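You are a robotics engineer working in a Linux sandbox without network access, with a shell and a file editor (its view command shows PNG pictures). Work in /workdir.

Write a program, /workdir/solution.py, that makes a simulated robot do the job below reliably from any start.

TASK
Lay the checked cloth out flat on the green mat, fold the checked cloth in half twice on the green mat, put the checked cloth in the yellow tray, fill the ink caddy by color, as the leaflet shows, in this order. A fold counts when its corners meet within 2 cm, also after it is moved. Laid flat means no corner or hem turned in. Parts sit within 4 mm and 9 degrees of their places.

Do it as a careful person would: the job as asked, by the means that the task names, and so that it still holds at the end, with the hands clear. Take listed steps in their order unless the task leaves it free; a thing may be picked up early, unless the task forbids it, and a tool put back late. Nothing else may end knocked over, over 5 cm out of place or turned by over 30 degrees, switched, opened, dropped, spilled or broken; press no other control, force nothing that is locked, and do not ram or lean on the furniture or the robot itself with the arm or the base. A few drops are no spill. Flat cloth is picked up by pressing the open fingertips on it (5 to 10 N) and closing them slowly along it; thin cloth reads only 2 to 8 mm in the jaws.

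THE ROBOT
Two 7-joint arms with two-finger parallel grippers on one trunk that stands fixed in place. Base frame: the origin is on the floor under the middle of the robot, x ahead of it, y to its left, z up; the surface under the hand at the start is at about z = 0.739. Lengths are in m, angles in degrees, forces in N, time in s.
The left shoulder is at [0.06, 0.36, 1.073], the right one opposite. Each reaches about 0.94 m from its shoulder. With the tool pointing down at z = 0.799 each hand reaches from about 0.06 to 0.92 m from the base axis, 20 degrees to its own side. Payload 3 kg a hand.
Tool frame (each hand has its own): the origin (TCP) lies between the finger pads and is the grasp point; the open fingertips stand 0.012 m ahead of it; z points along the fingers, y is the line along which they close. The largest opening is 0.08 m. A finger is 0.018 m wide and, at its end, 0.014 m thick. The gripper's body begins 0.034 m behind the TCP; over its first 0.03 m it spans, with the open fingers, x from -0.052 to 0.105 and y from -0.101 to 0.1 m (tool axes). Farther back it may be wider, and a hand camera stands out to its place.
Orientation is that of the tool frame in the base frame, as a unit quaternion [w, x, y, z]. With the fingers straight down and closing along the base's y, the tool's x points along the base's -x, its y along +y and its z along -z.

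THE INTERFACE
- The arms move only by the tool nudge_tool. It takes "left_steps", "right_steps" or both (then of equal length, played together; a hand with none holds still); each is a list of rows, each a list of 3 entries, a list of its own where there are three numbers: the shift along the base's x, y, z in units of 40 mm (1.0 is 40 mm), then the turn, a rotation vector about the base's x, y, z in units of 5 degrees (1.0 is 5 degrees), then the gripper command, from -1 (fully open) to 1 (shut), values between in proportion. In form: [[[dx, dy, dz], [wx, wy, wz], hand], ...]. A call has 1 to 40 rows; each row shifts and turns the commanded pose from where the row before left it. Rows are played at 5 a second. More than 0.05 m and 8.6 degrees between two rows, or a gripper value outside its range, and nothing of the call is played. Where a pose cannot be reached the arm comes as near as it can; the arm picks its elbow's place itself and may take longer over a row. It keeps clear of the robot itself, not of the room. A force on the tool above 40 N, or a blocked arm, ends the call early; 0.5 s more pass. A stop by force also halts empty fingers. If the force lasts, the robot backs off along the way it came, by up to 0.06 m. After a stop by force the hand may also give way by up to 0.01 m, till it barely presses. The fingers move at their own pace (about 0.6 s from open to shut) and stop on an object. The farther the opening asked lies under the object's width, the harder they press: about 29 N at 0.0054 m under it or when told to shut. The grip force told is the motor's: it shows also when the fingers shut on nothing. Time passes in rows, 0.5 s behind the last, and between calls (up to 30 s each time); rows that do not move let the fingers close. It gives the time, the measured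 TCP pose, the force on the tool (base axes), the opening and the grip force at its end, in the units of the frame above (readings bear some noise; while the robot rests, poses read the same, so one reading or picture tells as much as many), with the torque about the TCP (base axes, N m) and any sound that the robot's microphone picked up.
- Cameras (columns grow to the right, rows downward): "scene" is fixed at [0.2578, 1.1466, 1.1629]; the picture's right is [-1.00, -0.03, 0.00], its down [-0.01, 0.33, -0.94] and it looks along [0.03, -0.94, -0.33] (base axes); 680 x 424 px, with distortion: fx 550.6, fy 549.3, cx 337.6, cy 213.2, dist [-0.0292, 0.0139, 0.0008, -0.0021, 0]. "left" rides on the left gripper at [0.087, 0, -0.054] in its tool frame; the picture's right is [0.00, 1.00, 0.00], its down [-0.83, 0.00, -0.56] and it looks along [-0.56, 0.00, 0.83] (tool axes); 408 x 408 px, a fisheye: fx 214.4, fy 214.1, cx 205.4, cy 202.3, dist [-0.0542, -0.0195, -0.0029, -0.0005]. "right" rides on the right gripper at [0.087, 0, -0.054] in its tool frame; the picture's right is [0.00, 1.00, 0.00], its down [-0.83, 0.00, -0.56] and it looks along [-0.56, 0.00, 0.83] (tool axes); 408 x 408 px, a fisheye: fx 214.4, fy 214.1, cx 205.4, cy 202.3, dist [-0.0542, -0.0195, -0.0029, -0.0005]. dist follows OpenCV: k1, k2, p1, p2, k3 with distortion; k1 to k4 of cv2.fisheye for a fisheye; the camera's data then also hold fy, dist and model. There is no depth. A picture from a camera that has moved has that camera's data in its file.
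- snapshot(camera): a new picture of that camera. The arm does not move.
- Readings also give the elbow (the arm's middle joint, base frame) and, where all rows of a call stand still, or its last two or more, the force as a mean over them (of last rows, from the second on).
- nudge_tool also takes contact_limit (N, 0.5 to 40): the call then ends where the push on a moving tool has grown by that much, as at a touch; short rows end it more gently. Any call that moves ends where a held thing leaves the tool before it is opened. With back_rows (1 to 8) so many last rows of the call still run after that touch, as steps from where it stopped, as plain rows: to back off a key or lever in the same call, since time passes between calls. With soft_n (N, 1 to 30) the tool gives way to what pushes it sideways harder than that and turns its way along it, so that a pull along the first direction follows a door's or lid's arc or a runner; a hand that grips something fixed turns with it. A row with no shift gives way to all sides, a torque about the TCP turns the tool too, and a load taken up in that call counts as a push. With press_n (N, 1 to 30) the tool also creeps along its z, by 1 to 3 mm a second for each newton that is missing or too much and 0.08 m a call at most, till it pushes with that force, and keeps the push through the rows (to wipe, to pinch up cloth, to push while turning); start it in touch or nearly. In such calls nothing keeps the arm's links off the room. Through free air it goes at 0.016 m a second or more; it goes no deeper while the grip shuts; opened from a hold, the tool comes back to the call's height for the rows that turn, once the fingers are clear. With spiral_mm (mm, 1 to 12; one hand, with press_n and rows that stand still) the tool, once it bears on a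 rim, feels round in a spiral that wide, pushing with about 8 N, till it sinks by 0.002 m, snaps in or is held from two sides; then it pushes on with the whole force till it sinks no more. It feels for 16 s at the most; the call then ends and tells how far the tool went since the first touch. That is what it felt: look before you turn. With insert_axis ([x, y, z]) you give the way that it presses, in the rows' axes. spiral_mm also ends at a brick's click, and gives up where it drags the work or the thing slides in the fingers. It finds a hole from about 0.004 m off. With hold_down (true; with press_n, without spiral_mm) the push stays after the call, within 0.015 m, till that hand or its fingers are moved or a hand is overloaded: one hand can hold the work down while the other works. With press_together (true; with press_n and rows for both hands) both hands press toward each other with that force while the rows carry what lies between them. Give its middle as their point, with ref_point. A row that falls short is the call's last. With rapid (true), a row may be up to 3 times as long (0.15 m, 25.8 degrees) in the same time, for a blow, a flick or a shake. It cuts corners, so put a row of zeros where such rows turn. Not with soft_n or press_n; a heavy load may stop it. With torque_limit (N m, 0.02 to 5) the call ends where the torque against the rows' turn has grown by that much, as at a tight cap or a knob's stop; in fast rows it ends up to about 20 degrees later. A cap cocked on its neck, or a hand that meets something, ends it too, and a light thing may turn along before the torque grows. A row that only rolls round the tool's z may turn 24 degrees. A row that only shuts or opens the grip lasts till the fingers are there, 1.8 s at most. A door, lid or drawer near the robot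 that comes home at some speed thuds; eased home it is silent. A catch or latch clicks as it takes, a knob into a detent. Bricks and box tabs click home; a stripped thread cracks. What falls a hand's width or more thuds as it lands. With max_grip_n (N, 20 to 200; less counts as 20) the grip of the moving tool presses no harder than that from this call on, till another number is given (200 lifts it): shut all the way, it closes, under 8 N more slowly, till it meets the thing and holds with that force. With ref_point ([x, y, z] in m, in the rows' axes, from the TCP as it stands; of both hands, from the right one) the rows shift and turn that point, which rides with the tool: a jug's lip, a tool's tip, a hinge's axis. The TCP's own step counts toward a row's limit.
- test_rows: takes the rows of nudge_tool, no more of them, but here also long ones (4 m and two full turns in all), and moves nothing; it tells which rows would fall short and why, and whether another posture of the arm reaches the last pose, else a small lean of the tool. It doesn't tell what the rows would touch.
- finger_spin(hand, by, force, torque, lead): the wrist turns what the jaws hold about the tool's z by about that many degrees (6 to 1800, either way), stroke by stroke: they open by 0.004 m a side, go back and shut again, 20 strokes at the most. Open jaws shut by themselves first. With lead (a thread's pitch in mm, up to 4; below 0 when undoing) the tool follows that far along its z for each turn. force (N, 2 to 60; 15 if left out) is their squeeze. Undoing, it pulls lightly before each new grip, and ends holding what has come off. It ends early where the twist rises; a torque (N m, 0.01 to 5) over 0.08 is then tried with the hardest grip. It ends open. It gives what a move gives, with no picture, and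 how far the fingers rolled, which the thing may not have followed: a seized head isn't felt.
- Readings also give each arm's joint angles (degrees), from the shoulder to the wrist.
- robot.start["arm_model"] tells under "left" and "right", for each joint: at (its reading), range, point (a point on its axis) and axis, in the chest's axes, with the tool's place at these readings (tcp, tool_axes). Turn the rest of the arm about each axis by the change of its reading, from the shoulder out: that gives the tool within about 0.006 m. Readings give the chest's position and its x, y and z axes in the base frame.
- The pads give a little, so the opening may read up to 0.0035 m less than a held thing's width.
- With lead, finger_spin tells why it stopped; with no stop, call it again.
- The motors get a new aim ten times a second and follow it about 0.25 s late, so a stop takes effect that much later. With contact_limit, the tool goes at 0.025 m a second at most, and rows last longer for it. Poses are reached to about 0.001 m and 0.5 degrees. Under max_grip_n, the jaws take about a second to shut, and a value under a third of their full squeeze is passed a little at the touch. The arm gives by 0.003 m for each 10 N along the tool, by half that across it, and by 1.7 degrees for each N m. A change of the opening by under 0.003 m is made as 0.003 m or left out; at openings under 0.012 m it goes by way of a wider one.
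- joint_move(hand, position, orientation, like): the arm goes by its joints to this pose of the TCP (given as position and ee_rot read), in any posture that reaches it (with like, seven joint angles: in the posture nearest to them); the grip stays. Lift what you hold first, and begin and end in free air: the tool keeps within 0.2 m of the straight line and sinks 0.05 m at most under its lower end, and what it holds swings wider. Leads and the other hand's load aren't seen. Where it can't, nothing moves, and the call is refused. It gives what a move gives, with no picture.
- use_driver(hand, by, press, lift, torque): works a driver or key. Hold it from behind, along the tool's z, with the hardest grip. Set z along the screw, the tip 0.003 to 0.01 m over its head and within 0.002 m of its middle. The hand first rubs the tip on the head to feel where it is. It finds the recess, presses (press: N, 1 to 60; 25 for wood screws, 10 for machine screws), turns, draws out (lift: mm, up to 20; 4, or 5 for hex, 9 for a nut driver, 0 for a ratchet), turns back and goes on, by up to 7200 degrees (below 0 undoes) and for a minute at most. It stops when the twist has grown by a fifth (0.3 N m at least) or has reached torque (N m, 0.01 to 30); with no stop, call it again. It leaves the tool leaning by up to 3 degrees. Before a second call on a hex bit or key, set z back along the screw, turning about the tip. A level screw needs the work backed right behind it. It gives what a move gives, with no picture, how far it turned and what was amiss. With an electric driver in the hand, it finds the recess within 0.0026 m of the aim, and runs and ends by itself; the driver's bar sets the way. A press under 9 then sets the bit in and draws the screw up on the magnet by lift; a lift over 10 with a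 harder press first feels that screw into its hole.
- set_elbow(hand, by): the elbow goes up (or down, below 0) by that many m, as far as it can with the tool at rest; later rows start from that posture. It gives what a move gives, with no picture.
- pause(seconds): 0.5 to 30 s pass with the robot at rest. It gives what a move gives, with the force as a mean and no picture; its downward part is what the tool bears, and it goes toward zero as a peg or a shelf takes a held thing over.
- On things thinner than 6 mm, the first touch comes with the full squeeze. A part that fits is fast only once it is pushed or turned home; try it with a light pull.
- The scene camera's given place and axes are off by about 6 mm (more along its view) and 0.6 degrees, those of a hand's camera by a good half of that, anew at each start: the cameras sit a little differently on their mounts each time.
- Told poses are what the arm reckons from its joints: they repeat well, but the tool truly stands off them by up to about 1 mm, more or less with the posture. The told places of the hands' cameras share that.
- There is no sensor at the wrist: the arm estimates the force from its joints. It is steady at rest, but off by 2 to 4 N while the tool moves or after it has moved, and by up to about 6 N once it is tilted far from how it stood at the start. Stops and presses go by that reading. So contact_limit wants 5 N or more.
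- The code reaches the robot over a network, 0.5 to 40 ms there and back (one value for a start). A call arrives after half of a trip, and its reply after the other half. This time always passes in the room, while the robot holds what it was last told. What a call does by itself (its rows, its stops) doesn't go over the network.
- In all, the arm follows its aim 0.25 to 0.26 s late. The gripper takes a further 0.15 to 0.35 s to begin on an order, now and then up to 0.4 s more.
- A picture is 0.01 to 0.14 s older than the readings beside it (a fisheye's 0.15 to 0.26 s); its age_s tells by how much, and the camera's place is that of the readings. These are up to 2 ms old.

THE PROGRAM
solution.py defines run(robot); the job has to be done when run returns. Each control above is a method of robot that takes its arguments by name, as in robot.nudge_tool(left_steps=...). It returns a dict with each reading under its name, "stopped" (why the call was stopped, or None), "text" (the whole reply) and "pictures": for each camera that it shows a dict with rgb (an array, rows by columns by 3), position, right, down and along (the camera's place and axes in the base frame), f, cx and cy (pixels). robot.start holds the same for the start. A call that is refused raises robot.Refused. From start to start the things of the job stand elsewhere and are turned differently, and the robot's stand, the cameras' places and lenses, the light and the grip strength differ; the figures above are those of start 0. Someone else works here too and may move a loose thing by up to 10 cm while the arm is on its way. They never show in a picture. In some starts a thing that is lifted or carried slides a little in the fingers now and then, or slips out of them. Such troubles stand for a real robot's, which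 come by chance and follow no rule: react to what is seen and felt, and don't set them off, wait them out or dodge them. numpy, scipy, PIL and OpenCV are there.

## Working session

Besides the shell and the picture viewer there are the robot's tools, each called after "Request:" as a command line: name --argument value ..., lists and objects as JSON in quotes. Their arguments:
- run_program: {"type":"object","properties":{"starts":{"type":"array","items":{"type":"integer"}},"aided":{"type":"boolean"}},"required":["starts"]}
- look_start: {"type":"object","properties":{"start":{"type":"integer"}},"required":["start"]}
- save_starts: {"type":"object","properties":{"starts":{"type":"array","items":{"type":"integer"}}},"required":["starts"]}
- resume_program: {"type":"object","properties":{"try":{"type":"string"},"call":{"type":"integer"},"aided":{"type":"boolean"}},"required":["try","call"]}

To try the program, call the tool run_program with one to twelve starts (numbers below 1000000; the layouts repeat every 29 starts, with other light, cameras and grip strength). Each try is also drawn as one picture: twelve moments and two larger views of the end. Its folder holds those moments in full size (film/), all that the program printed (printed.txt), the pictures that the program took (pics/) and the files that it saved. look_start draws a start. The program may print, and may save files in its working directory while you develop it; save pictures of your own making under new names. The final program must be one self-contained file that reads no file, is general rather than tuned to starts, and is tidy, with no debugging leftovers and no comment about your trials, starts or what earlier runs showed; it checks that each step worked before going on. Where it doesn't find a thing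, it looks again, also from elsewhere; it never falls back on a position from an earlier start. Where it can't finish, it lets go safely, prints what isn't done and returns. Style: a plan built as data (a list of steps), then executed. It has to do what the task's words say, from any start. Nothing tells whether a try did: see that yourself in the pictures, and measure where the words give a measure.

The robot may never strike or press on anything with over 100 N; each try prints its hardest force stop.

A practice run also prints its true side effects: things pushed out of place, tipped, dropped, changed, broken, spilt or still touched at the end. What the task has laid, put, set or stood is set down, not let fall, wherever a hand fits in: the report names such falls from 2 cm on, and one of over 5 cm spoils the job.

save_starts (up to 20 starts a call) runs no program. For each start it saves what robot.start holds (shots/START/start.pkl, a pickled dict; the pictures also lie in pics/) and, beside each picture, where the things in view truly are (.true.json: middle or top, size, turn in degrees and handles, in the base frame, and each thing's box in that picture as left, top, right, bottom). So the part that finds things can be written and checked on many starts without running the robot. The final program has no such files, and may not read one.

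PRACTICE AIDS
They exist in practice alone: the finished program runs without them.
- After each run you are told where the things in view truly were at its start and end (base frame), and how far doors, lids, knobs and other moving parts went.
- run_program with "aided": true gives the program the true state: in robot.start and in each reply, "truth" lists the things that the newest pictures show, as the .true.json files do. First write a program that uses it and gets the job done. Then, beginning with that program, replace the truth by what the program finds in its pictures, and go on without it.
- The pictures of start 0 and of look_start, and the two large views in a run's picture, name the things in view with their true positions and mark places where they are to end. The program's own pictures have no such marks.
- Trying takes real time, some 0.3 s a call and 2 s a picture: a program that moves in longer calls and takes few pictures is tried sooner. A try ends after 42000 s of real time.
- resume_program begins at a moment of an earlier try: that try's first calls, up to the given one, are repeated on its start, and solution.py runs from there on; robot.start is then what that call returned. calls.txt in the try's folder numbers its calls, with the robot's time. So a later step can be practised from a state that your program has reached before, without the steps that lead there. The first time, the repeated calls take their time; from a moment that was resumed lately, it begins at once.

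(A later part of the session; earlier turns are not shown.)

```bash
cd /workdir && cat src/70_parts.py
```

```text
# ---------------------------------------------------------------- seeing the caddy and its parts

COLOURS = ("pink", "yellow", "blue")
WHITE, WOOD, GREEN, DARK, OWN, AIR = range(3, 9)
USUAL_PAINTS = np.array([[200, 125, 150], [180, 150, 30], [40, 60, 130], [160, 160, 160], [135, 100, 68],
                         [55, 110, 75]], np.float32)
CADDY_SIZE = np.array([0.158, 0.17])
CADDY_HEIGHT = 0.022
POCKET_DEPTH = 0.009
COLUMNS = (0.054, 0.0, -0.054)
BAR_ROWS = (0.0305, -0.0225)
BAR_SIZE = np.array([0.008, 0.032])
FINE, COARSE = 0.0005, 0.0012


class Kind:
    """A part's shape about its middle. The profile runs from the foot up: height, half width, paint up to there."""

    def __init__(self, name, row, grip, profile, square=False):
        self.name, self.row, self.square = name, row, square
        levels, self.halves, paints = np.array(profile).T
        self.height, self.width = levels[-1], 2 * self.halves.max()
        self.levels, self.grip, self.paints = levels - self.height / 2, grip - self.height / 2, paints.astype(int)
        around = heading(np.arange(0, 360, 22.5)).T
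        around /= self.half_width(around)[:, None]
        self.surface = np.concatenate([at(around * self.width_at(level) / 2, level)
                                       for level in np.linspace(self.levels[0], self.levels[-1], 8)])
        self.radius = np.linalg.norm(self.surface, axis=1).max()

    def width_at(self, level):
        return 2 * np.interp(level, self.levels, self.halves, 0, 0)

    def half_width(self, local):
        x, y = local[..., 0], local[..., 1]
        return np.maximum(np.abs(x), np.abs(y)) if self.square else np.hypot(x, y)

    def contains(self, local):
        return self.half_width(local) < self.width_at(local[..., 2]) / 2

    def paint_at(self, local):
        paints = self.paints[np.clip(np.searchsorted(self.levels, local[..., 2]), 0, len(self.levels) - 1)]
        if self.square:
            paints[(local[..., 2] > 0) & (np.abs(np.hypot(local[..., 0], local[..., 1]) - 0.0068) < 0.002)] = WHITE
        return np.where(self.contains(local), paints, AIR)

    def rest_height(self, r):
        return -r.apply(self.surface)[:, 2].min()

    def standing(self):
        return [turn(UP, yaw) for yaw in range(0, 90 if self.square else 1, 15)]

    def fallen(self):
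        tilts = {90: 360, 180: 90} if self.square else {62: 360, 92: 360}
        return [turn(UP, yaw) * turn([0, 1, 0], tilt) for tilt, period in tilts.items() for yaw in range(0, period, 20)]


REFILL = Kind("refill", row=0.054, grip=0.029, profile=[
    (0, 0.011, OWN), (0.011, 0.011, OWN), (0.026, 0.011, WHITE), (0.0335, 0.011, OWN), (0.039, 0.007, OWN),
    (0.0495, 0.007, WHITE), (0.060, 0.0025, WHITE)])
DAUBER = Kind("dauber", row=0.004, grip=0.038, profile=[
    (0, 0.014, OWN), (0.0065, 0.014, OWN), (0.0115, 0.014, WOOD), (0.019, 0.0085, WOOD), (0.0335, 0.011, OWN),
    (0.045, 0.011, OWN), (0.052, 0.006, OWN)])
CUBE = Kind("cube", row=-0.051, grip=0.0245, square=True, profile=[
    (0, 0.016, DARK), (0.007, 0.0165, DARK), (0.018, 0.0165, OWN), (0.021, 0.015, OWN)])
KINDS = (REFILL, DAUBER, CUBE)


@dataclass(eq=False)
class Part:
    """The pose is that of the part's middle; None while its place is unknown."""
    kind: Kind
    colour: int
    pose: Pose = None

    @property
    def name(self):
        return f"{COLOURS[self.colour]} {self.kind.name}"

    @property
    def pocket(self):
        return np.array([self.kind.row, COLUMNS[self.colour]])

    @property
    def axis(self):
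        return self.pose.r.apply(UP)

    @property
    def tilt(self):
        return np.degrees(np.arccos(np.clip(self.axis[2], -1, 1)))

    @property
    def upright(self):
        return self.tilt < 8

    def surface(self):
        return self.pose.p + self.pose.r.apply(self.kind.surface)


def chroma(rgb):
    """A colour's hue as a direction and its strength as a length."""
    red, green, blue = np.moveaxis(rgb, -1, 0)
    return np.stack([1.5 * (red - green), blue - green], -1) / (rgb.max(-1, keepdims=True) + 8)


def edge_field(image, faint):
    """Each pixel's edge as a vector at twice its angle, which comes near length 1 well above the faint slope."""
    down, right = np.gradient(image.astype(np.float32), axis=(0, 1))
    doubled = np.stack([(down ** 2 - right ** 2).sum(-1), 2 * (down * right).sum(-1)], -1)
    return doubled / ((down ** 2 + right ** 2).sum(-1, keepdims=True) + np.float32(faint ** 2))


def caddy_paints(local):
    """The paints of the empty caddy's top, at points in its own axes."""
    paints = np.where((np.abs(local) < CADDY_SIZE / 2).all(-1), WOOD, WHITE)
    for colour, column in enumerate(COLUMNS):
        for row in BAR_ROWS:
            paints[(np.abs(local - [row, column]) < BAR_SIZE / 2).all(-1)] = colour
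        for kind in KINDS:
            paints[kind.half_width(local - [kind.row, column]) < kind.width / 2 + 0.001] = colour
    return paints


@cache
def caddy_edges(swing):
    """The edges of the caddy's top when it is turned by swing: the crosswise ones and the lengthwise ones."""
    paints = caddy_paints(Grid(Rect(np.zeros(2), CADDY_SIZE + 0.008, -swing), FINE).xy)
    lines = edge_field(cv2.GaussianBlur((paints == WOOD) * 1.0, (0, 0), 1.5)[..., None], 0.6)
    return lines * (lines[..., :1] > 0), lines * (lines[..., :1] < 0)


def rough_caddy(table, picture):
    """The caddy's place from its pattern, and the colours that the paints have in this light; None if it isn't seen."""
    grid = Grid(Rect(picture.eye[:2], np.full(2, 0.6), table.mat.yaw), 0.003)
    rgb, seen = picture.colours(at(grid.xy, table.z + CADDY_HEIGHT))
    shades = chroma(without_cast(rgb, seen))
    shades[~seen] = 0
    best, caddy = 0.55, None
    for yaw in table.mat.yaw + np.arange(-180, 180, 3):
        patch = Grid(Rect(np.zeros(2), np.full(2, 0.201), table.mat.yaw - yaw), grid.cell)
        match = cv2.matchTemplate(shades, chroma(USUAL_PAINTS)[caddy_paints(patch.xy)], cv2.TM_CCOEFF_NORMED)
        if match.max() > best:
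            corner = np.array(np.unravel_index(match.argmax(), match.shape))
            best, caddy = match.max(), Rect(grid.world(corner + (patch.shape[0] - 1) / 2), CADDY_SIZE, yaw)
    if caddy is None:
        return None
    paints = caddy_paints(caddy.local(grid.xy))
    near = seen & (caddy.inset(grid.xy) > -0.03) & (table.mat.inset(grid.xy) < -0.005)
    samples = [rgb[grid.grown(near & (paints == paint), -0.003)] for paint in range(GREEN)]
    if min(map(len, samples)) < 20:
        return None
    palette = np.array([np.median(sample, 0) for sample in samples])
    return caddy, np.vstack([palette, USUAL_PAINTS[GREEN] * palette[WHITE] / USUAL_PAINTS[WHITE]])


class View:
    """A picture read as paints: for each pixel, how much it looks like each of them or like its surroundings."""

    def __init__(self, picture, palette):
        self.picture = picture
        balance = palette[WHITE].mean() / palette[WHITE]
        rgb = cv2.GaussianBlur(picture.rgb, (0, 0), 0.7) * balance
        self.tones = np.log(rgb + 20)
        shades, pure = chroma(rgb), chroma(palette * balance)[:, None, None]
        strength = np.clip((shades * pure).sum(-1) / ((pure ** 2).sum(-1) + 1e-6), 0.75, 1.4)
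        surroundings = chroma(cv2.medianBlur(picture.rgb.astype(np.uint8), 141) * balance)
        distances = ((shades - np.concatenate([strength[..., None] * pure, surroundings[None]])) ** 2).sum(-1)
        dark = np.clip(2.5 - 12 * rgb.max(-1) / np.percentile(rgb[picture.clear > 0], 85), 0, 1)
        *looks, self.plain = np.exp((distances.min(0) - distances) / 0.025) * (1 - dark)
        self.looks = np.array([*looks, dark], np.float32)
        self.free = self.gains = None

    def expect(self, paints, others=()):
        """Sets what each paint would explain beyond the expected ones, leaving out what other parts cover."""
        free = np.ones(self.plain.shape, np.uint8)
        for part in others:
            cv2.fillConvexPoly(free, cv2.convexHull(np.round(self.picture.pixels(part.surface())).astype(np.int32)), 0)
        self.free = cv2.erode(free, None, iterations=2) * self.picture.clear
        expected = np.take_along_axis(self.looks, np.broadcast_to(paints, free.shape)[None], 0)[0]
        self.gains = (self.looks - np.maximum(expected, self.plain)) * self.free
        self.gains[WHITE] = 0
        return self

    def expect_bare(self, table, caddy, others=()):
        pixels = np.stack(np.indices(self.plain.shape)[::-1], -1)
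        paints = caddy_paints(caddy.local(self.picture.on_level(pixels, table.z + CADDY_HEIGHT)))
        ground = self.picture.on_level(pixels, table.z)
        paints[(paints == WHITE) & (caddy.inset(ground) > 0)] = WOOD
        paints[(paints == WHITE) & (table.mat.inset(ground) > 0)] = GREEN
        return self.expect(paints, others)

    def read(self, image, points):
        return cv2.remap(image.astype(np.float32), self.picture.pixels(points).astype(np.float32), None, cv2.INTER_LINEAR)

    def blots(self, colour, z):
        """The spots of the level z where this colour shows and is not expected."""
        found = ndimage.binary_opening(self.gains[colour] > 0.4)
        count, _, stats, middles = cv2.connectedComponentsWithStats(found.astype(np.uint8))
        spots = self.picture.on_level(middles[1:][stats[1:, cv2.CC_STAT_AREA] > 40], z)
        return spots[np.linalg.norm(spots - self.picture.eye, axis=1) < 1.45 * (self.picture.eye[2] - z), :2]

    def fit_caddy(self, caddy, z):
        """The caddy's place near the given one, and the share of its lengthwise or crosswise edges, if less, that show."""
        grid = Grid(Rect(caddy.centre, CADDY_SIZE + 0.022, caddy.yaw), FINE)
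        free = self.read(self.free, at(grid.xy, z))
        edges = edge_field(self.read(self.tones, at(grid.xy, z)), 0.08) * free[..., None]
        fits = []
        for swing in np.arange(-3, 3.1, 0.5):
            shares = np.array([cv2.matchTemplate(edges, lines, cv2.TM_CCORR)
                               / (cv2.matchTemplate(free, np.linalg.norm(lines, axis=-1), cv2.TM_CCORR) + 25)
                               for lines in caddy_edges(swing)])
            both = shares.mean(0)
            peak = ndimage.center_of_mass(np.exp((both - both.max()) / 0.02))
            moved = Rect(caddy.world((peak - (np.array(both.shape) - 1) / 2) * FINE), CADDY_SIZE, caddy.yaw + swing)
            fits.append((both.max(), moved, shares.min(0).flat[both.argmax()]))
        return max(fits, key=lambda fit: fit[0])[1:]


class Window:
    """A small square of a view about a point, in which a part's drawing is tried at many places at once."""

    def __init__(self, view, centre, half, cell):
        self.eye, self.centre, self.cell = view.picture.eye, centre, cell
        self.along = unit(centre - self.eye)
        across = unit(np.cross(self.along, view.picture.axes[:, 1]))
        self.axes = np.array([across, np.cross(self.along, across)])
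        points = self.points(half)
        self.free = view.read(view.free, points)
        self.gains = [view.read(gain, points) for gain in view.gains]
        self.blur = max(0.7, np.linalg.norm(centre - self.eye) / view.picture.focal[0] / cell)
        self.edges = edge_field(view.read(view.tones, points), 0.05 / self.blur) * self.free[..., None]

    def points(self, half):
        steps = np.arange(-round(half / self.cell), round(half / self.cell) + 1) * self.cell
        return self.centre + np.stack(np.meshgrid(steps, steps, indexing="ij"), -1) @ self.axes

    def drawing(self, kind, r):
        """The paints that the part would show at the window's centre."""
        points = self.points(kind.radius + 0.003)
        rays = (points - self.eye) / np.linalg.norm(self.centre - self.eye) @ r.as_matrix()
        points = (points - self.centre) @ r.as_matrix()
        depths = np.full(points.shape[:2] + (1,), kind.radius)
        for depth in np.arange(kind.radius, -kind.radius, -self.cell):
            depths[kind.contains(points + depth * rays)] = depth
        return kind.paint_at(points + depths * rays)

    def evidence(self, part, r, middles):
        """For each place of the part's middle: painted area borne out and in view, outline borne out and in view."""
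        paints = self.drawing(part.kind, r)
        masks = {paint: (paints == paint).astype(np.float32) for paint in (OWN, WOOD, DARK, WHITE, AIR)}
        lines = edge_field(cv2.GaussianBlur(np.dstack(list(masks.values())), (0, 0), self.blur), 1 / self.blur)

        def tried(image, pattern):
            return cv2.matchTemplate(image, pattern, cv2.TM_CCORR) * self.cell ** 2

        painted = sum(tried(self.gains[part.colour if paint == OWN else paint], masks[paint]) for paint in (OWN, WOOD, DARK))
        totals = [painted, tried(self.free, masks[OWN] + masks[WOOD] + masks[DARK]),
                  tried(self.edges, lines), tried(self.free, np.linalg.norm(lines, axis=-1))]
        rays = middles - self.eye
        shifts = rays * ((self.centre - self.eye) @ self.along / (rays @ self.along))[:, None] @ self.axes.T
        index = shifts / self.cell + (len(painted) - 1) / 2
        return np.array([ndimage.map_coordinates(total, index.T, order=1, mode="nearest") for total in totals])


@dataclass
class Match:
    """How well a pose explains the pictures: the shares of the part's paint and of its outline that they bear out."""
    pose: Pose
    paint: float
    outline: float

    @property
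    def score(self):
        return 0.3 * self.paint + self.outline


def best_match(views, part, turns, xy, floor, reach, cell):
    """The best of the part's poses that rest on the floor within reach of xy, turned in one of the given ways."""
    spots = Grid(Rect(xy, np.full(2, 2 * reach), 0.0), 0.7 * cell).xy.reshape(-1, 2)
    centre = at(xy, floor + part.kind.rest_height(turns[0]))
    windows = [Window(view, centre, part.kind.radius + 1.5 * reach + 0.008, cell) for view in views]
    windows = [window for window in windows if window.free.mean() > 0.1] or windows[:1]
    matches = []
    for r in turns:
        middles = at(spots, floor + part.kind.rest_height(r))
        area, shown, outline, drawn = sum(window.evidence(part, r, middles) for window in windows)
        tries = Match(None, area / (shown + 5e-5), outline / (drawn + 5e-6))
        k = tries.score.argmax()
        matches.append(Match(Pose(middles[k], r), tries.paint[k], tries.outline[k]))
    return max(matches, key=lambda match: match.score)


def refined(views, part, match, floor, cell):
    """The match improved by small turns of the part."""
    for step in (8.0, 4.0, 2.0):
        r = match.pose.r
        swings = [turn(UP, 0)]
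        if part.kind.square or r.apply(UP)[2] < 0.99:
            swings += [turn(UP, step), turn(UP, -step)]
        if not part.kind.square and r.apply(UP)[2] < 0.99:
            swings += [turn(np.cross(UP, r.apply(UP)), angle) for angle in (step, -step)]
        if len(swings) > 1 or step == 2.0:
            match = best_match(views, part, [swing * r for swing in swings], match.pose.p[:2], floor, 0.004, cell)
    return match
```

```bash
cd /workdir && cat src/80_caddy.py src/90_plan.py
```

```text
# ---------------------------------------------------------------- filling the caddy

def hand_clearance(pose, opening, points, floor):
    """How far the fingers and the gripper's body stay from the points, and the body from the floor."""
    x, y, z = pose.r.inv().apply(points - pose.p).T
    low, high = BODY_CORNERS.min(0), BODY_CORNERS.max(0)
    thickness = np.clip(FINGER_THICKNESS + 0.33 * (FINGERTIP - z), FINGER_THICKNESS, 0.027)
    fingers = np.maximum.reduce([np.abs(x) - 0.0105, np.abs(y) - opening / 2 - thickness, z - FINGERTIP + 0.008])
    body = np.maximum.reduce([low[0] - x, x - high[0], np.abs(y) - high[1], z - high[2]])
    return min(fingers.min(), body.min(), pose.p[2] + pose.r.apply(BODY_CORNERS)[:, 2].min() - floor)


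class Caddy:
    """Knows where the caddy and its parts are."""
    EXPECTED = ((0.1, -0.33), (0.02, -0.22), (0.02, -0.45), (0.1, 0.0), (-0.1, -0.33), (0.1, -0.55))
    SEARCH_ROUNDS = (((-0.07, 0.0), (-0.19, 0.075), (-0.19, -0.075)),
                     ((-0.2, -0.2), (-0.05, -0.17), (0.06, -0.08), (0.06, 0.08), (-0.05, 0.17), (-0.2, 0.2)),
                     ((-0.2, 0.33), (-0.03, 0.31), (-0.25, 0.0), (-0.03, -0.31), (-0.2, -0.33)))

    def __init__(self, table):
        self.table, self.arms = table, table.arms
        self.parts = [Part(kind, colour) for kind in KINDS for colour in range(len(COLOURS))]
        self.seated = []
        self.hand = self.rect = self.palette = None

    @property
    def top(self):
        return self.table.z + CADDY_HEIGHT

    def loose(self):
        return [part for part in self.parts if part not in self.seated]

    def others(self, part=None):
        return [other for other in self.parts if other is not part and other.pose]

    def seat_of(self, part):
        return Pose(at(self.rect.world(part.pocket), self.top - POCKET_DEPTH + part.kind.height / 2), turn(UP, self.rect.yaw))

    def floor_at(self, xy):
        if self.rect.inset(xy) > 0:
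            return self.top
        return self.table.mat_z if self.table.mat.inset(xy) > 0 else self.table.z

    def obstacles(self, part):
        """Points on the other parts, on the caddy and on a slope behind it, where the leaflet stands."""
        slope = Grid(Rect(np.array([0.2, 0.2]), np.array([0.2, 0.7]), 0.0), 0.015).xy.reshape(-1, 2)
        return np.concatenate([at(Grid(self.rect, 0.006).xy.reshape(-1, 2), self.top),
                               at(self.rect.world(slope), self.table.z + LEAFLET_SLOPE * (slope[:, 0] - 0.1)),
                               *(other.surface() for other in self.others(part))])

    def view(self):
        return View(self.arms.picture(self.hand), self.palette)

    def look_at(self, local, height=0.2):
        return View(self.table.look_at(self.hand, self.rect.world(local), height, self.table.mat.yaw), self.palette)

    def follow(self, view):
        """Corrects the caddy's place by a view; tells whether the caddy is still about where it was."""
        rect, share = view.expect(WOOD, self.others()).fit_caddy(self.rect, self.top)
        if share < 0.3:
            return False
        self.rect = rect
        for part in self.seated:
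            part.pose = self.seat_of(part)
        return True

    def find(self):
        table = self.table
        spots = ([self.rect.centre] if self.rect else []) + list(table.mat.world(self.EXPECTED))
        for spot in spots:
            hand = self.hand or table.nearer_hand(spot)
            picture = table.look_at(hand, spot, 0.22, table.mat.yaw)
            found = rough_caddy(table, picture)
            if found:
                self.hand, self.rect = hand, found[0]
                self.palette = found[1] if self.palette is None else self.palette
                if self.follow(View(picture, self.palette)):
                    return
        raise Trouble("the caddy is not to be seen")

    def fit_camera(self):
        """Turns the hand over the caddy, and corrects the camera's mount so that all its views agree."""
        arms, hand = self.arms, self.hand
        pictures, corners = [], []
        for swing, ahead, height in ((-55, 0.0, 0.1), (0, 0.09, 0.15), (0, 0.02, 0.1), (55, 0.0, 0.1), (120, 0.0, 0.11)):
            yaw = self.rect.yaw - swing * SIDE[hand]
            pose = Pose(at(self.rect.centre + ahead * heading(yaw), self.table.z + height), facing(yaw))
            view = View(self.table.look_from(hand, pose), self.palette).expect(WOOD)
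            z, rect, share = max(((z, *view.fit_caddy(self.rect, z)) for z in self.top + np.arange(-3, 4) * 0.0015),
                                 key=lambda fit: fit[2])
            if share > 0.3:
                pictures.append(view.picture)
                corners.append(view.picture.pixels(at(rect.world(self.rect.local(self.rect.corners()) * 0.6), z)))

        def misses(v):
            rect = Rect(self.rect.centre + v[:2] / 100, CADDY_SIZE * 0.6, self.rect.yaw + 3 * v[2])
            for picture in pictures:
                picture.remount(v[3:] * MOUNT_SPREAD)
            return np.r_[np.ravel([picture.pixels(at(rect.corners(), self.top)) for picture in pictures]) - np.ravel(corners), 0.8 * v]

        if len(pictures) >= 4:
            arms.mount[hand] = least_squares(misses, np.zeros(9), loss="soft_l1").x[3:] * MOUNT_SPREAD

    def candidates(self, views, colour):
        """The spots where a part of this colour may be."""
        spots = []
        for xy in np.concatenate([view.blots(colour, self.table.z + 0.025) for view in views]):
            if self.table.mat.local(xy)[0] < 0.22 and all(np.linalg.norm(xy - spot) > 0.015 for spot in spots):
                spots.append(xy)
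        return spots

    def identify(self, views, fallen, least_outline):
        """Gives each part whose place is unknown the pose that the views bear out best, if any."""
        for view in views:
            view.expect_bare(self.table, self.rect, self.others())
        offers = []
        for part in (part for part in self.parts if part.pose is None):
            turns = part.kind.standing() + (part.kind.fallen() if fallen else [])
            for xy in self.candidates(views, part.colour):
                near = sorted(views, key=lambda view: np.linalg.norm(view.picture.eye[:2] - xy))[:3]
                floors = {self.floor_at(xy + shift) for shift in 0.012 * heading(np.arange(0, 360, 90)).T}
                for floor in floors:
                    match = best_match(near, part, turns, xy, floor, 0.025 if fallen else 0.018, COARSE)
                    if match.paint > 0.1 and match.outline > 0.3:
                        offers.append((part, refined(near, part, match, floor, COARSE)))
        for part, match in sorted(offers, key=lambda offer: -offer[1].paint - offer[1].outline):
            taken = any(np.linalg.norm((other.pose.p - match.pose.p)[:2]) < 0.021 for other in self.others())
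            if part.pose is None and not taken and match.paint > 0.15 and match.outline > least_outline:
                part.pose = match.pose

    def find_parts(self):
        """Finds all parts that are not in their pockets: where they were last, then farther and farther about the caddy."""
        last_seen = []
        for part in self.loose():
            if part.pose and all(np.linalg.norm(self.rect.local(part.pose.p) - spot) > 0.07 for spot in last_seen):
                last_seen += list(self.rect.local(part.pose.p) + [[0.02, 0.045], [0.02, -0.045]])
            part.pose = None
        views = []
        for spots in filter(len, (last_seen, *self.SEARCH_ROUNDS)):
            views += [self.look_at(local) for local in spots]
            for fallen, least_outline in ((False, 0.48), (True, 0.55)):
                self.identify(views, fallen, least_outline)
                if all(part.pose for part in self.parts):
                    return
        self.identify(views, fallen=True, least_outline=0.38)

    def confirm_loose(self, part):
        """Corrects the part's place by a close look; tells whether it is still there."""
        views = [self.view().expect_bare(self.table, self.rect, self.others(part))]
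        floor = part.pose.p[2] - part.kind.rest_height(part.pose.r)
        match = best_match(views, part, [part.pose.r], part.pose.p[:2], floor, 0.005, COARSE)
        match = refined(views, part, match, floor, FINE)
        if match.score < 0.42:
            return False
        part.pose = match.pose
        return True

    def confirm_seated(self, part, views):
        seat = self.seat_of(part)
        for view in views:
            view.expect_bare(self.table, self.rect, self.others(part))
        match = best_match(views, part, [seat.r], seat.p[:2], self.top - POCKET_DEPTH, 0.0045, FINE)
        return match.outline + 0.15 * match.paint > (0.55 if part.kind.square else 0.3)

    def note_seated(self, part):
        """Counts the part as seated; tells whether a look from where the hand is bears that out."""
        self.seated.append(part)
        part.pose = self.seat_of(part)
        view = self.view()
        return self.follow(view) and self.confirm_seated(part, [view])

    def inspect(self):
        """Finds the caddy anew, and goes on counting as seated only the parts that are seen in their pockets."""
        self.find()
        if self.seated:
            views = [self.look_at((-0.07, aside), 0.18) for aside in (0.035, -0.035)]
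            self.seated = [part for part in self.seated if self.confirm_seated(part, views)]

    def take_stock(self):
        self.inspect()
        if self.loose():
            self.find_parts()


@dataclass
class Transfer:
    """A way to move a part: the pose to take it in, and the hand's orientation as it is put down."""
    part: Part
    pick: Pose
    r: Rotation
    strain: float
    spot: np.ndarray = None


class Filler:
    """The step of the job that puts the parts into the caddy."""
    LEANS = (0, 7, -7, 14, -14, 21, -22, -30, -40, -50)
    HOVER = 0.1
    SLACK = 0.014

    def __init__(self, table):
        self.table, self.arms, self.caddy = table, table.arms, Caddy(table)
        self.transfer = None

    @property
    def hand(self):
        return self.caddy.hand

    def over(self, pose):
        return pose.raised(max(self.table.z + self.HOVER - pose.p[2], 0.055))

    def grip_width(self, part):
        return part.kind.width if part.kind.square else part.kind.width_at(part.kind.grip)

    def strain(self, pose, opening, obstacles):
        """How awkward a pose is for the hand; infinite where it cannot be had."""
        clearance = hand_clearance(pose, opening, obstacles, self.table.z)
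        if clearance < 0.0015 or self.arms.reserve(self.hand, pose, self.over(pose)) < 0.008:
            return np.inf
        return (max(1 - clearance / 0.012, 0) * 2 + np.hypot(*pose.r.apply(UP)[:2]) * 3
                + (wrap(pose.yaw - self.caddy.rect.yaw) / 150) ** 2)

    def picks(self, part):
        """The poses that the part can be taken in, each with its strain."""
        kind, obstacles = part.kind, self.caddy.obstacles(part)
        floor = part.pose.p[2] - kind.rest_height(part.pose.r)
        if kind.square:
            yaws = [angle_of(axis) + flip for axis in part.pose.r.as_matrix().T[:2] if abs(axis[2]) < 0.2 for flip in (90, 270)]
        else:
            yaws = self.caddy.rect.yaw + np.arange(0, 360, 15) if part.upright else angle_of(part.axis) + np.array([0, 180])
        poses = []
        for r in (facing(yaw, lean) for yaw, lean in product(yaws, self.LEANS)):
            if kind.square and part.upright:
                poses.append(on_tips(part.pose.p, part.pose.p[2] + kind.grip - FINGERTIP, r))
            else:
                spot = part.pose.p + part.axis * (0.0 if kind.square else kind.grip)
                poses.append(Pose(at(spot, max(spot[2], on_tips(spot, floor + 0.002, r).p[2])), r))
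        for higher in (0.0, 0.004, 0.008):
            options = [(pose.raised(higher), self.strain(pose.raised(higher), self.grip_width(part) + self.SLACK, obstacles))
                       for pose in poses]
            if any(strain < np.inf for _, strain in options) or kind.square:
                break
        return [(pose, strain) for pose, strain in options if strain < np.inf]

    def holding_pose(self, part, pick, r, xy, floor):
        """The hand's pose, turned to r, when the part taken at pick rests on the floor at xy."""
        swing = r * pick.r.inv()
        return Pose(at(xy, floor + part.kind.rest_height(swing * part.pose.r)) + swing.apply(pick.p - part.pose.p), r)

    def into_pocket(self, part):
        """The easiest transfer of the part straight into its pocket, or None."""
        caddy, obstacles, options = self.caddy, self.caddy.obstacles(part), []
        for pick, strain in self.picks(part) if part.upright else ():
            for swing in (0, 90, -90, 180) if part.kind.square else (0, 20, -20, 45, -45):
                r = turn(UP, caddy.rect.yaw + swing - pick.yaw) * pick.r
                place = self.holding_pose(part, pick, r, caddy.rect.world(part.pocket), caddy.top - POCKET_DEPTH)
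                options.append(Transfer(part, pick, r, strain + self.strain(place, self.grip_width(part) + 0.006, obstacles)))
        return min((option for option in options if option.strain < np.inf), key=lambda option: option.strain, default=None)

    def free_spot(self, part):
        """A spot of the mat with room about it, near the part and at an easy distance for the arm."""
        mat = self.table.mat
        spots = Grid(Rect(mat.centre, mat.size - [0.17, 0.1], mat.yaw), 0.02).xy.reshape(-1, 2)
        room = np.minimum(cKDTree(self.caddy.obstacles(part)[:, :2]).query(spots)[0], 0.14)
        return spots[np.argmin(np.abs(np.linalg.norm(spots - self.arms.shoulder[self.hand][:2], axis=1) - 0.52)
                               + 0.3 * np.linalg.norm(spots - part.pose.p[:2], axis=1) - 3 * room)]

    def onto_mat(self, part):
        """The easiest transfer of the part to the mat, or None. A fallen part is raised there, or laid ready for that."""
        obstacles, spot, options = self.caddy.obstacles(part), self.free_spot(part), []
        bearing = self.arms.bearing(self.hand, spot)
        picks = sorted(self.picks(part), key=lambda option: option[1])
        for pick, strain in picks[:1] if part.upright else picks:
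            for swing, lean in product((0, 60, -60, 120, 180), [None] if part.upright else range(-56, 31, 4)):
                yaw = bearing - swing * SIDE[self.hand]
                r = turn(UP, yaw - pick.yaw) * pick.r if lean is None else facing(yaw, lean)
                axis = (r * pick.r.inv()).apply(part.axis)
                tilt = np.degrees(np.arccos(np.clip(axis[2], -1, 1)))
                amiss = tilt if tilt < max(part.tilt - 65, 20) else 200 + abs(tilt - 90) + 60 * axis[:2] @ heading(bearing)
                place = self.holding_pose(part, pick, r, spot, self.table.mat_z)
                options.append(Transfer(part, pick, r, strain + amiss / 2 + self.strain(place, 0.05, obstacles), spot))
        return min((option for option in options if option.strain < np.inf), key=lambda option: option.strain, default=None)

    def next_transfer(self):
        """The next move: fallen parts are stood up, then the kinds go in in the leaflet's order, past what is in the way."""
        loose = self.caddy.loose()
        known = [part for part in loose if part.pose]
        due = [part for part in known if part.kind is loose[0].kind]
        if not due:
            raise Trouble(f"the {loose[0].name} is not to be seen")
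        distance = {part: np.linalg.norm(part.pose.p - due[0].pose.p) for part in known}
        in_the_way = sorted((part for part in known if 0 < distance[part] < 0.13), key=distance.get)
        for way, parts in ((self.onto_mat, [part for part in known if not part.upright]), (self.into_pocket, due),
                           (self.onto_mat, due), *((self.onto_mat, [part]) for part in in_the_way)):
            options = [option for option in map(way, parts) if option]
            if options:
                return min(options, key=lambda option: option.strain)
        raise Trouble(f"the fingers find no way to the {due[0].name}")

    def check_hold(self, part):
        if abs(self.arms.opening(self.hand) - self.grip_width(part)) > 0.0065:
            raise Trouble(f"the {part.name} is not in the fingers")

    def take(self, transfer):
        """Takes the part after a close look, and makes the transfer's pick the pose that it was taken in."""
        arms, hand, part = self.arms, self.hand, transfer.part
        self.table.make_room(hand, part.pose.p)
        self.table.travel({hand: self.over(transfer.pick)}, self.grip_width(part) + self.SLACK, self.HOVER)
        seen = part.pose
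        if not self.caddy.confirm_loose(part):
            raise Trouble(f"the {part.name} is no longer where it was")
        swing = turn(UP, (part.pose.r * seen.r.inv()).as_rotvec(degrees=True)[2])
        pick = transfer.pick.turned(swing, seen.p).shifted(at(part.pose.p - seen.p, 0))
        arms.move({hand: self.over(pick).raised(-0.01)}, 0.05, within=0.0015)
        if arms.touch_down(hand, pick, 7.0, 0.025):
            raise Trouble(f"the fingers met something beside the {part.name}")
        arms.set_opening([hand], 0.0)
        transfer.pick = arms.pose(hand)
        closing = transfer.pick.r.apply([0, 1, 0])
        part.pose = part.pose.shifted(closing * (closing @ (transfer.pick.p - part.pose.p)))
        self.check_hold(part)

    def carry(self, transfer, goal):
        """Takes the held part to the hand's goal, just high enough over what stands on the way."""
        arms, hand, part = self.arms, self.hand, transfer.part
        start, obstacles = arms.pose(hand), self.caddy.obstacles(part)
        beside = cKDTree(np.linspace(start.p[:2], goal.p[:2], 40)).query(obstacles[:, :2])[0]
        hanging = transfer.pick.p[2] - part.pose.p[2] + (part.kind.height / 2 if part.upright else part.kind.radius)
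        z = max(obstacles[beside < 0.032, 2].max(initial=self.table.mat_z) + hanging + 0.015,
                obstacles[beside < 0.05, 2].max(initial=self.table.mat_z) + FINGERTIP + 0.012, start.p[2], goal.p[2])
        self.table.make_room(hand, goal.p)
        self.table.travel({hand: goal}, clearance=z - self.table.z, speed=0.15)
        self.check_hold(part)

    def let_go(self, wider):
        arms, hand = self.arms, self.hand
        arms.set_opening([hand], arms.opening(hand) + wider)
        arms.move({hand: self.over(arms.pose(hand))}, 0.1)

    def set_down(self, transfer):
        """Sets the held part on the mat, where it settles on its foot if it is upright enough."""
        spot = self.free_spot(transfer.part) if transfer.spot is None else transfer.spot
        place = self.holding_pose(transfer.part, transfer.pick, transfer.r, spot, self.table.mat_z)
        self.carry(transfer, place.raised(0.025))
        self.arms.touch_down(self.hand, place.raised(-0.003), 5.0)
        transfer.part.pose = transfer.part.pose.shifted(at(spot - transfer.part.pose.p[:2], 0))
        self.let_go(0.02)

    def insert(self, transfer):
        """Lowers the held part into its pocket, feeling for it if need be; tells whether it went in."""
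        arms, hand, caddy, part = self.arms, self.hand, self.caddy, transfer.part
        yaw = caddy.rect.yaw

        def place():
            r = turn(UP, caddy.rect.yaw - yaw) * transfer.r
            return self.holding_pose(part, transfer.pick, r, caddy.rect.world(part.pocket), caddy.top - POCKET_DEPTH)

        def sunk():
            return arms.pose(hand).p[2] < place().p[2] + 0.0025

        self.carry(transfer, place().raised(POCKET_DEPTH + 0.035))
        if not caddy.follow(caddy.view()):
            caddy.find()
            self.carry(transfer, place().raised(POCKET_DEPTH + 0.035))
        arms.move({hand: place().raised(POCKET_DEPTH + 0.015)}, 0.05, within=0.001)
        arms.touch_down(hand, place().raised(-0.001), 6.0)
        if not sunk():
            arms.play({hand: [(arms.pose(hand), 0.0)] * 3}, press_n=8, spiral_mm=6, insert_axis=[0, 0, -1])
        self.check_hold(part)
        return sunk()

    def move(self, transfer):
        """Does a transfer; tells whether the part went into its pocket."""
        self.transfer = transfer
        self.take(transfer)
        if transfer.spot is not None or not self.insert(transfer):
            self.set_down(transfer)
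            return False
        self.let_go(0.007)
        return True

    def release(self):
        """Sets down on the mat the part that the fingers still hold, if any, and opens them."""
        if self.hand is None or self.arms.asked_opening[self.hand]:
            return
        lifted = self.arms.pose(self.hand).gap(self.transfer.pick)[0] > 0.005
        if lifted and self.arms.opening(self.hand) > 0.004:
            self.set_down(self.transfer)
        else:
            self.let_go(0.02)

    def fill(self):
        caddy = self.caddy
        if caddy.rect is None:
            caddy.find()
            caddy.fit_camera()
        caddy.take_stock()
        for _ in range(2 * len(caddy.parts)):
            if not caddy.loose():
                return
            transfer = self.next_transfer()
            if not (self.move(transfer) and caddy.note_seated(transfer.part)):
                caddy.take_stock()

    def is_filled(self):
        self.caddy.inspect()
        return not self.caddy.loose()


# ---------------------------------------------------------------- the plan

@dataclass
class Step:
    """A step of the job: what it is to bring about, how it is done and checked, and how the hands let go if it fails."""
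    goal: str
    act: Callable
    holds: Callable
    attempts: int
    let_go: Callable = lambda: None
    spoils_last: bool = False


def make_plan(robot):
    table = Table(Arms(robot))
    cloth, filler = Cloth(table), Filler(table)
    release = cloth.fingers.release
    return [
        Step("find the mat and the table's edge", table.survey, lambda: table.edge is not None, 3),
        Step("lay the cloth out flat on the mat", cloth.lay_flat, cloth.is_flat, 12, release),
        Step("fold the cloth in half", cloth.fold_once, cloth.is_halved, 5, release, spoils_last=True),
        Step("fold the cloth in half again", cloth.fold_again, cloth.is_quartered, 4, release, spoils_last=True),
        Step("put the cloth in the tray", cloth.stow, cloth.is_stowed, 3, release, spoils_last=True),
        Step("fill the ink caddy by colour", filler.fill, filler.is_filled, 10, filler.release),
        Step("take the hands clear", table.withdraw, table.hands_clear, 2),
    ]


def execute(plan, troubles):
    """Does the steps in order; after a failure it goes on from the last result that still holds. Gives the steps left."""
    def attempt(action):
        try:
            return action()
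        except troubles as trouble:
            print(f"Trouble: {trouble}")

    done = 0
    while done < len(plan) and plan[done].attempts:
        step = plan[done]
        step.attempts -= 1
        attempt(step.act)
        attempt(step.let_go)
        if attempt(step.holds):
            print(f"Done: {step.goal}")
            done += 1
        else:
            while plan[done].spoils_last and not attempt(plan[done - 1].holds):
                done -= 1
    return plan[done:]


def run(robot):
    for step in execute(make_plan(robot), (Trouble, robot.Refused)):
        print(f"Not done: {step.goal}")
```

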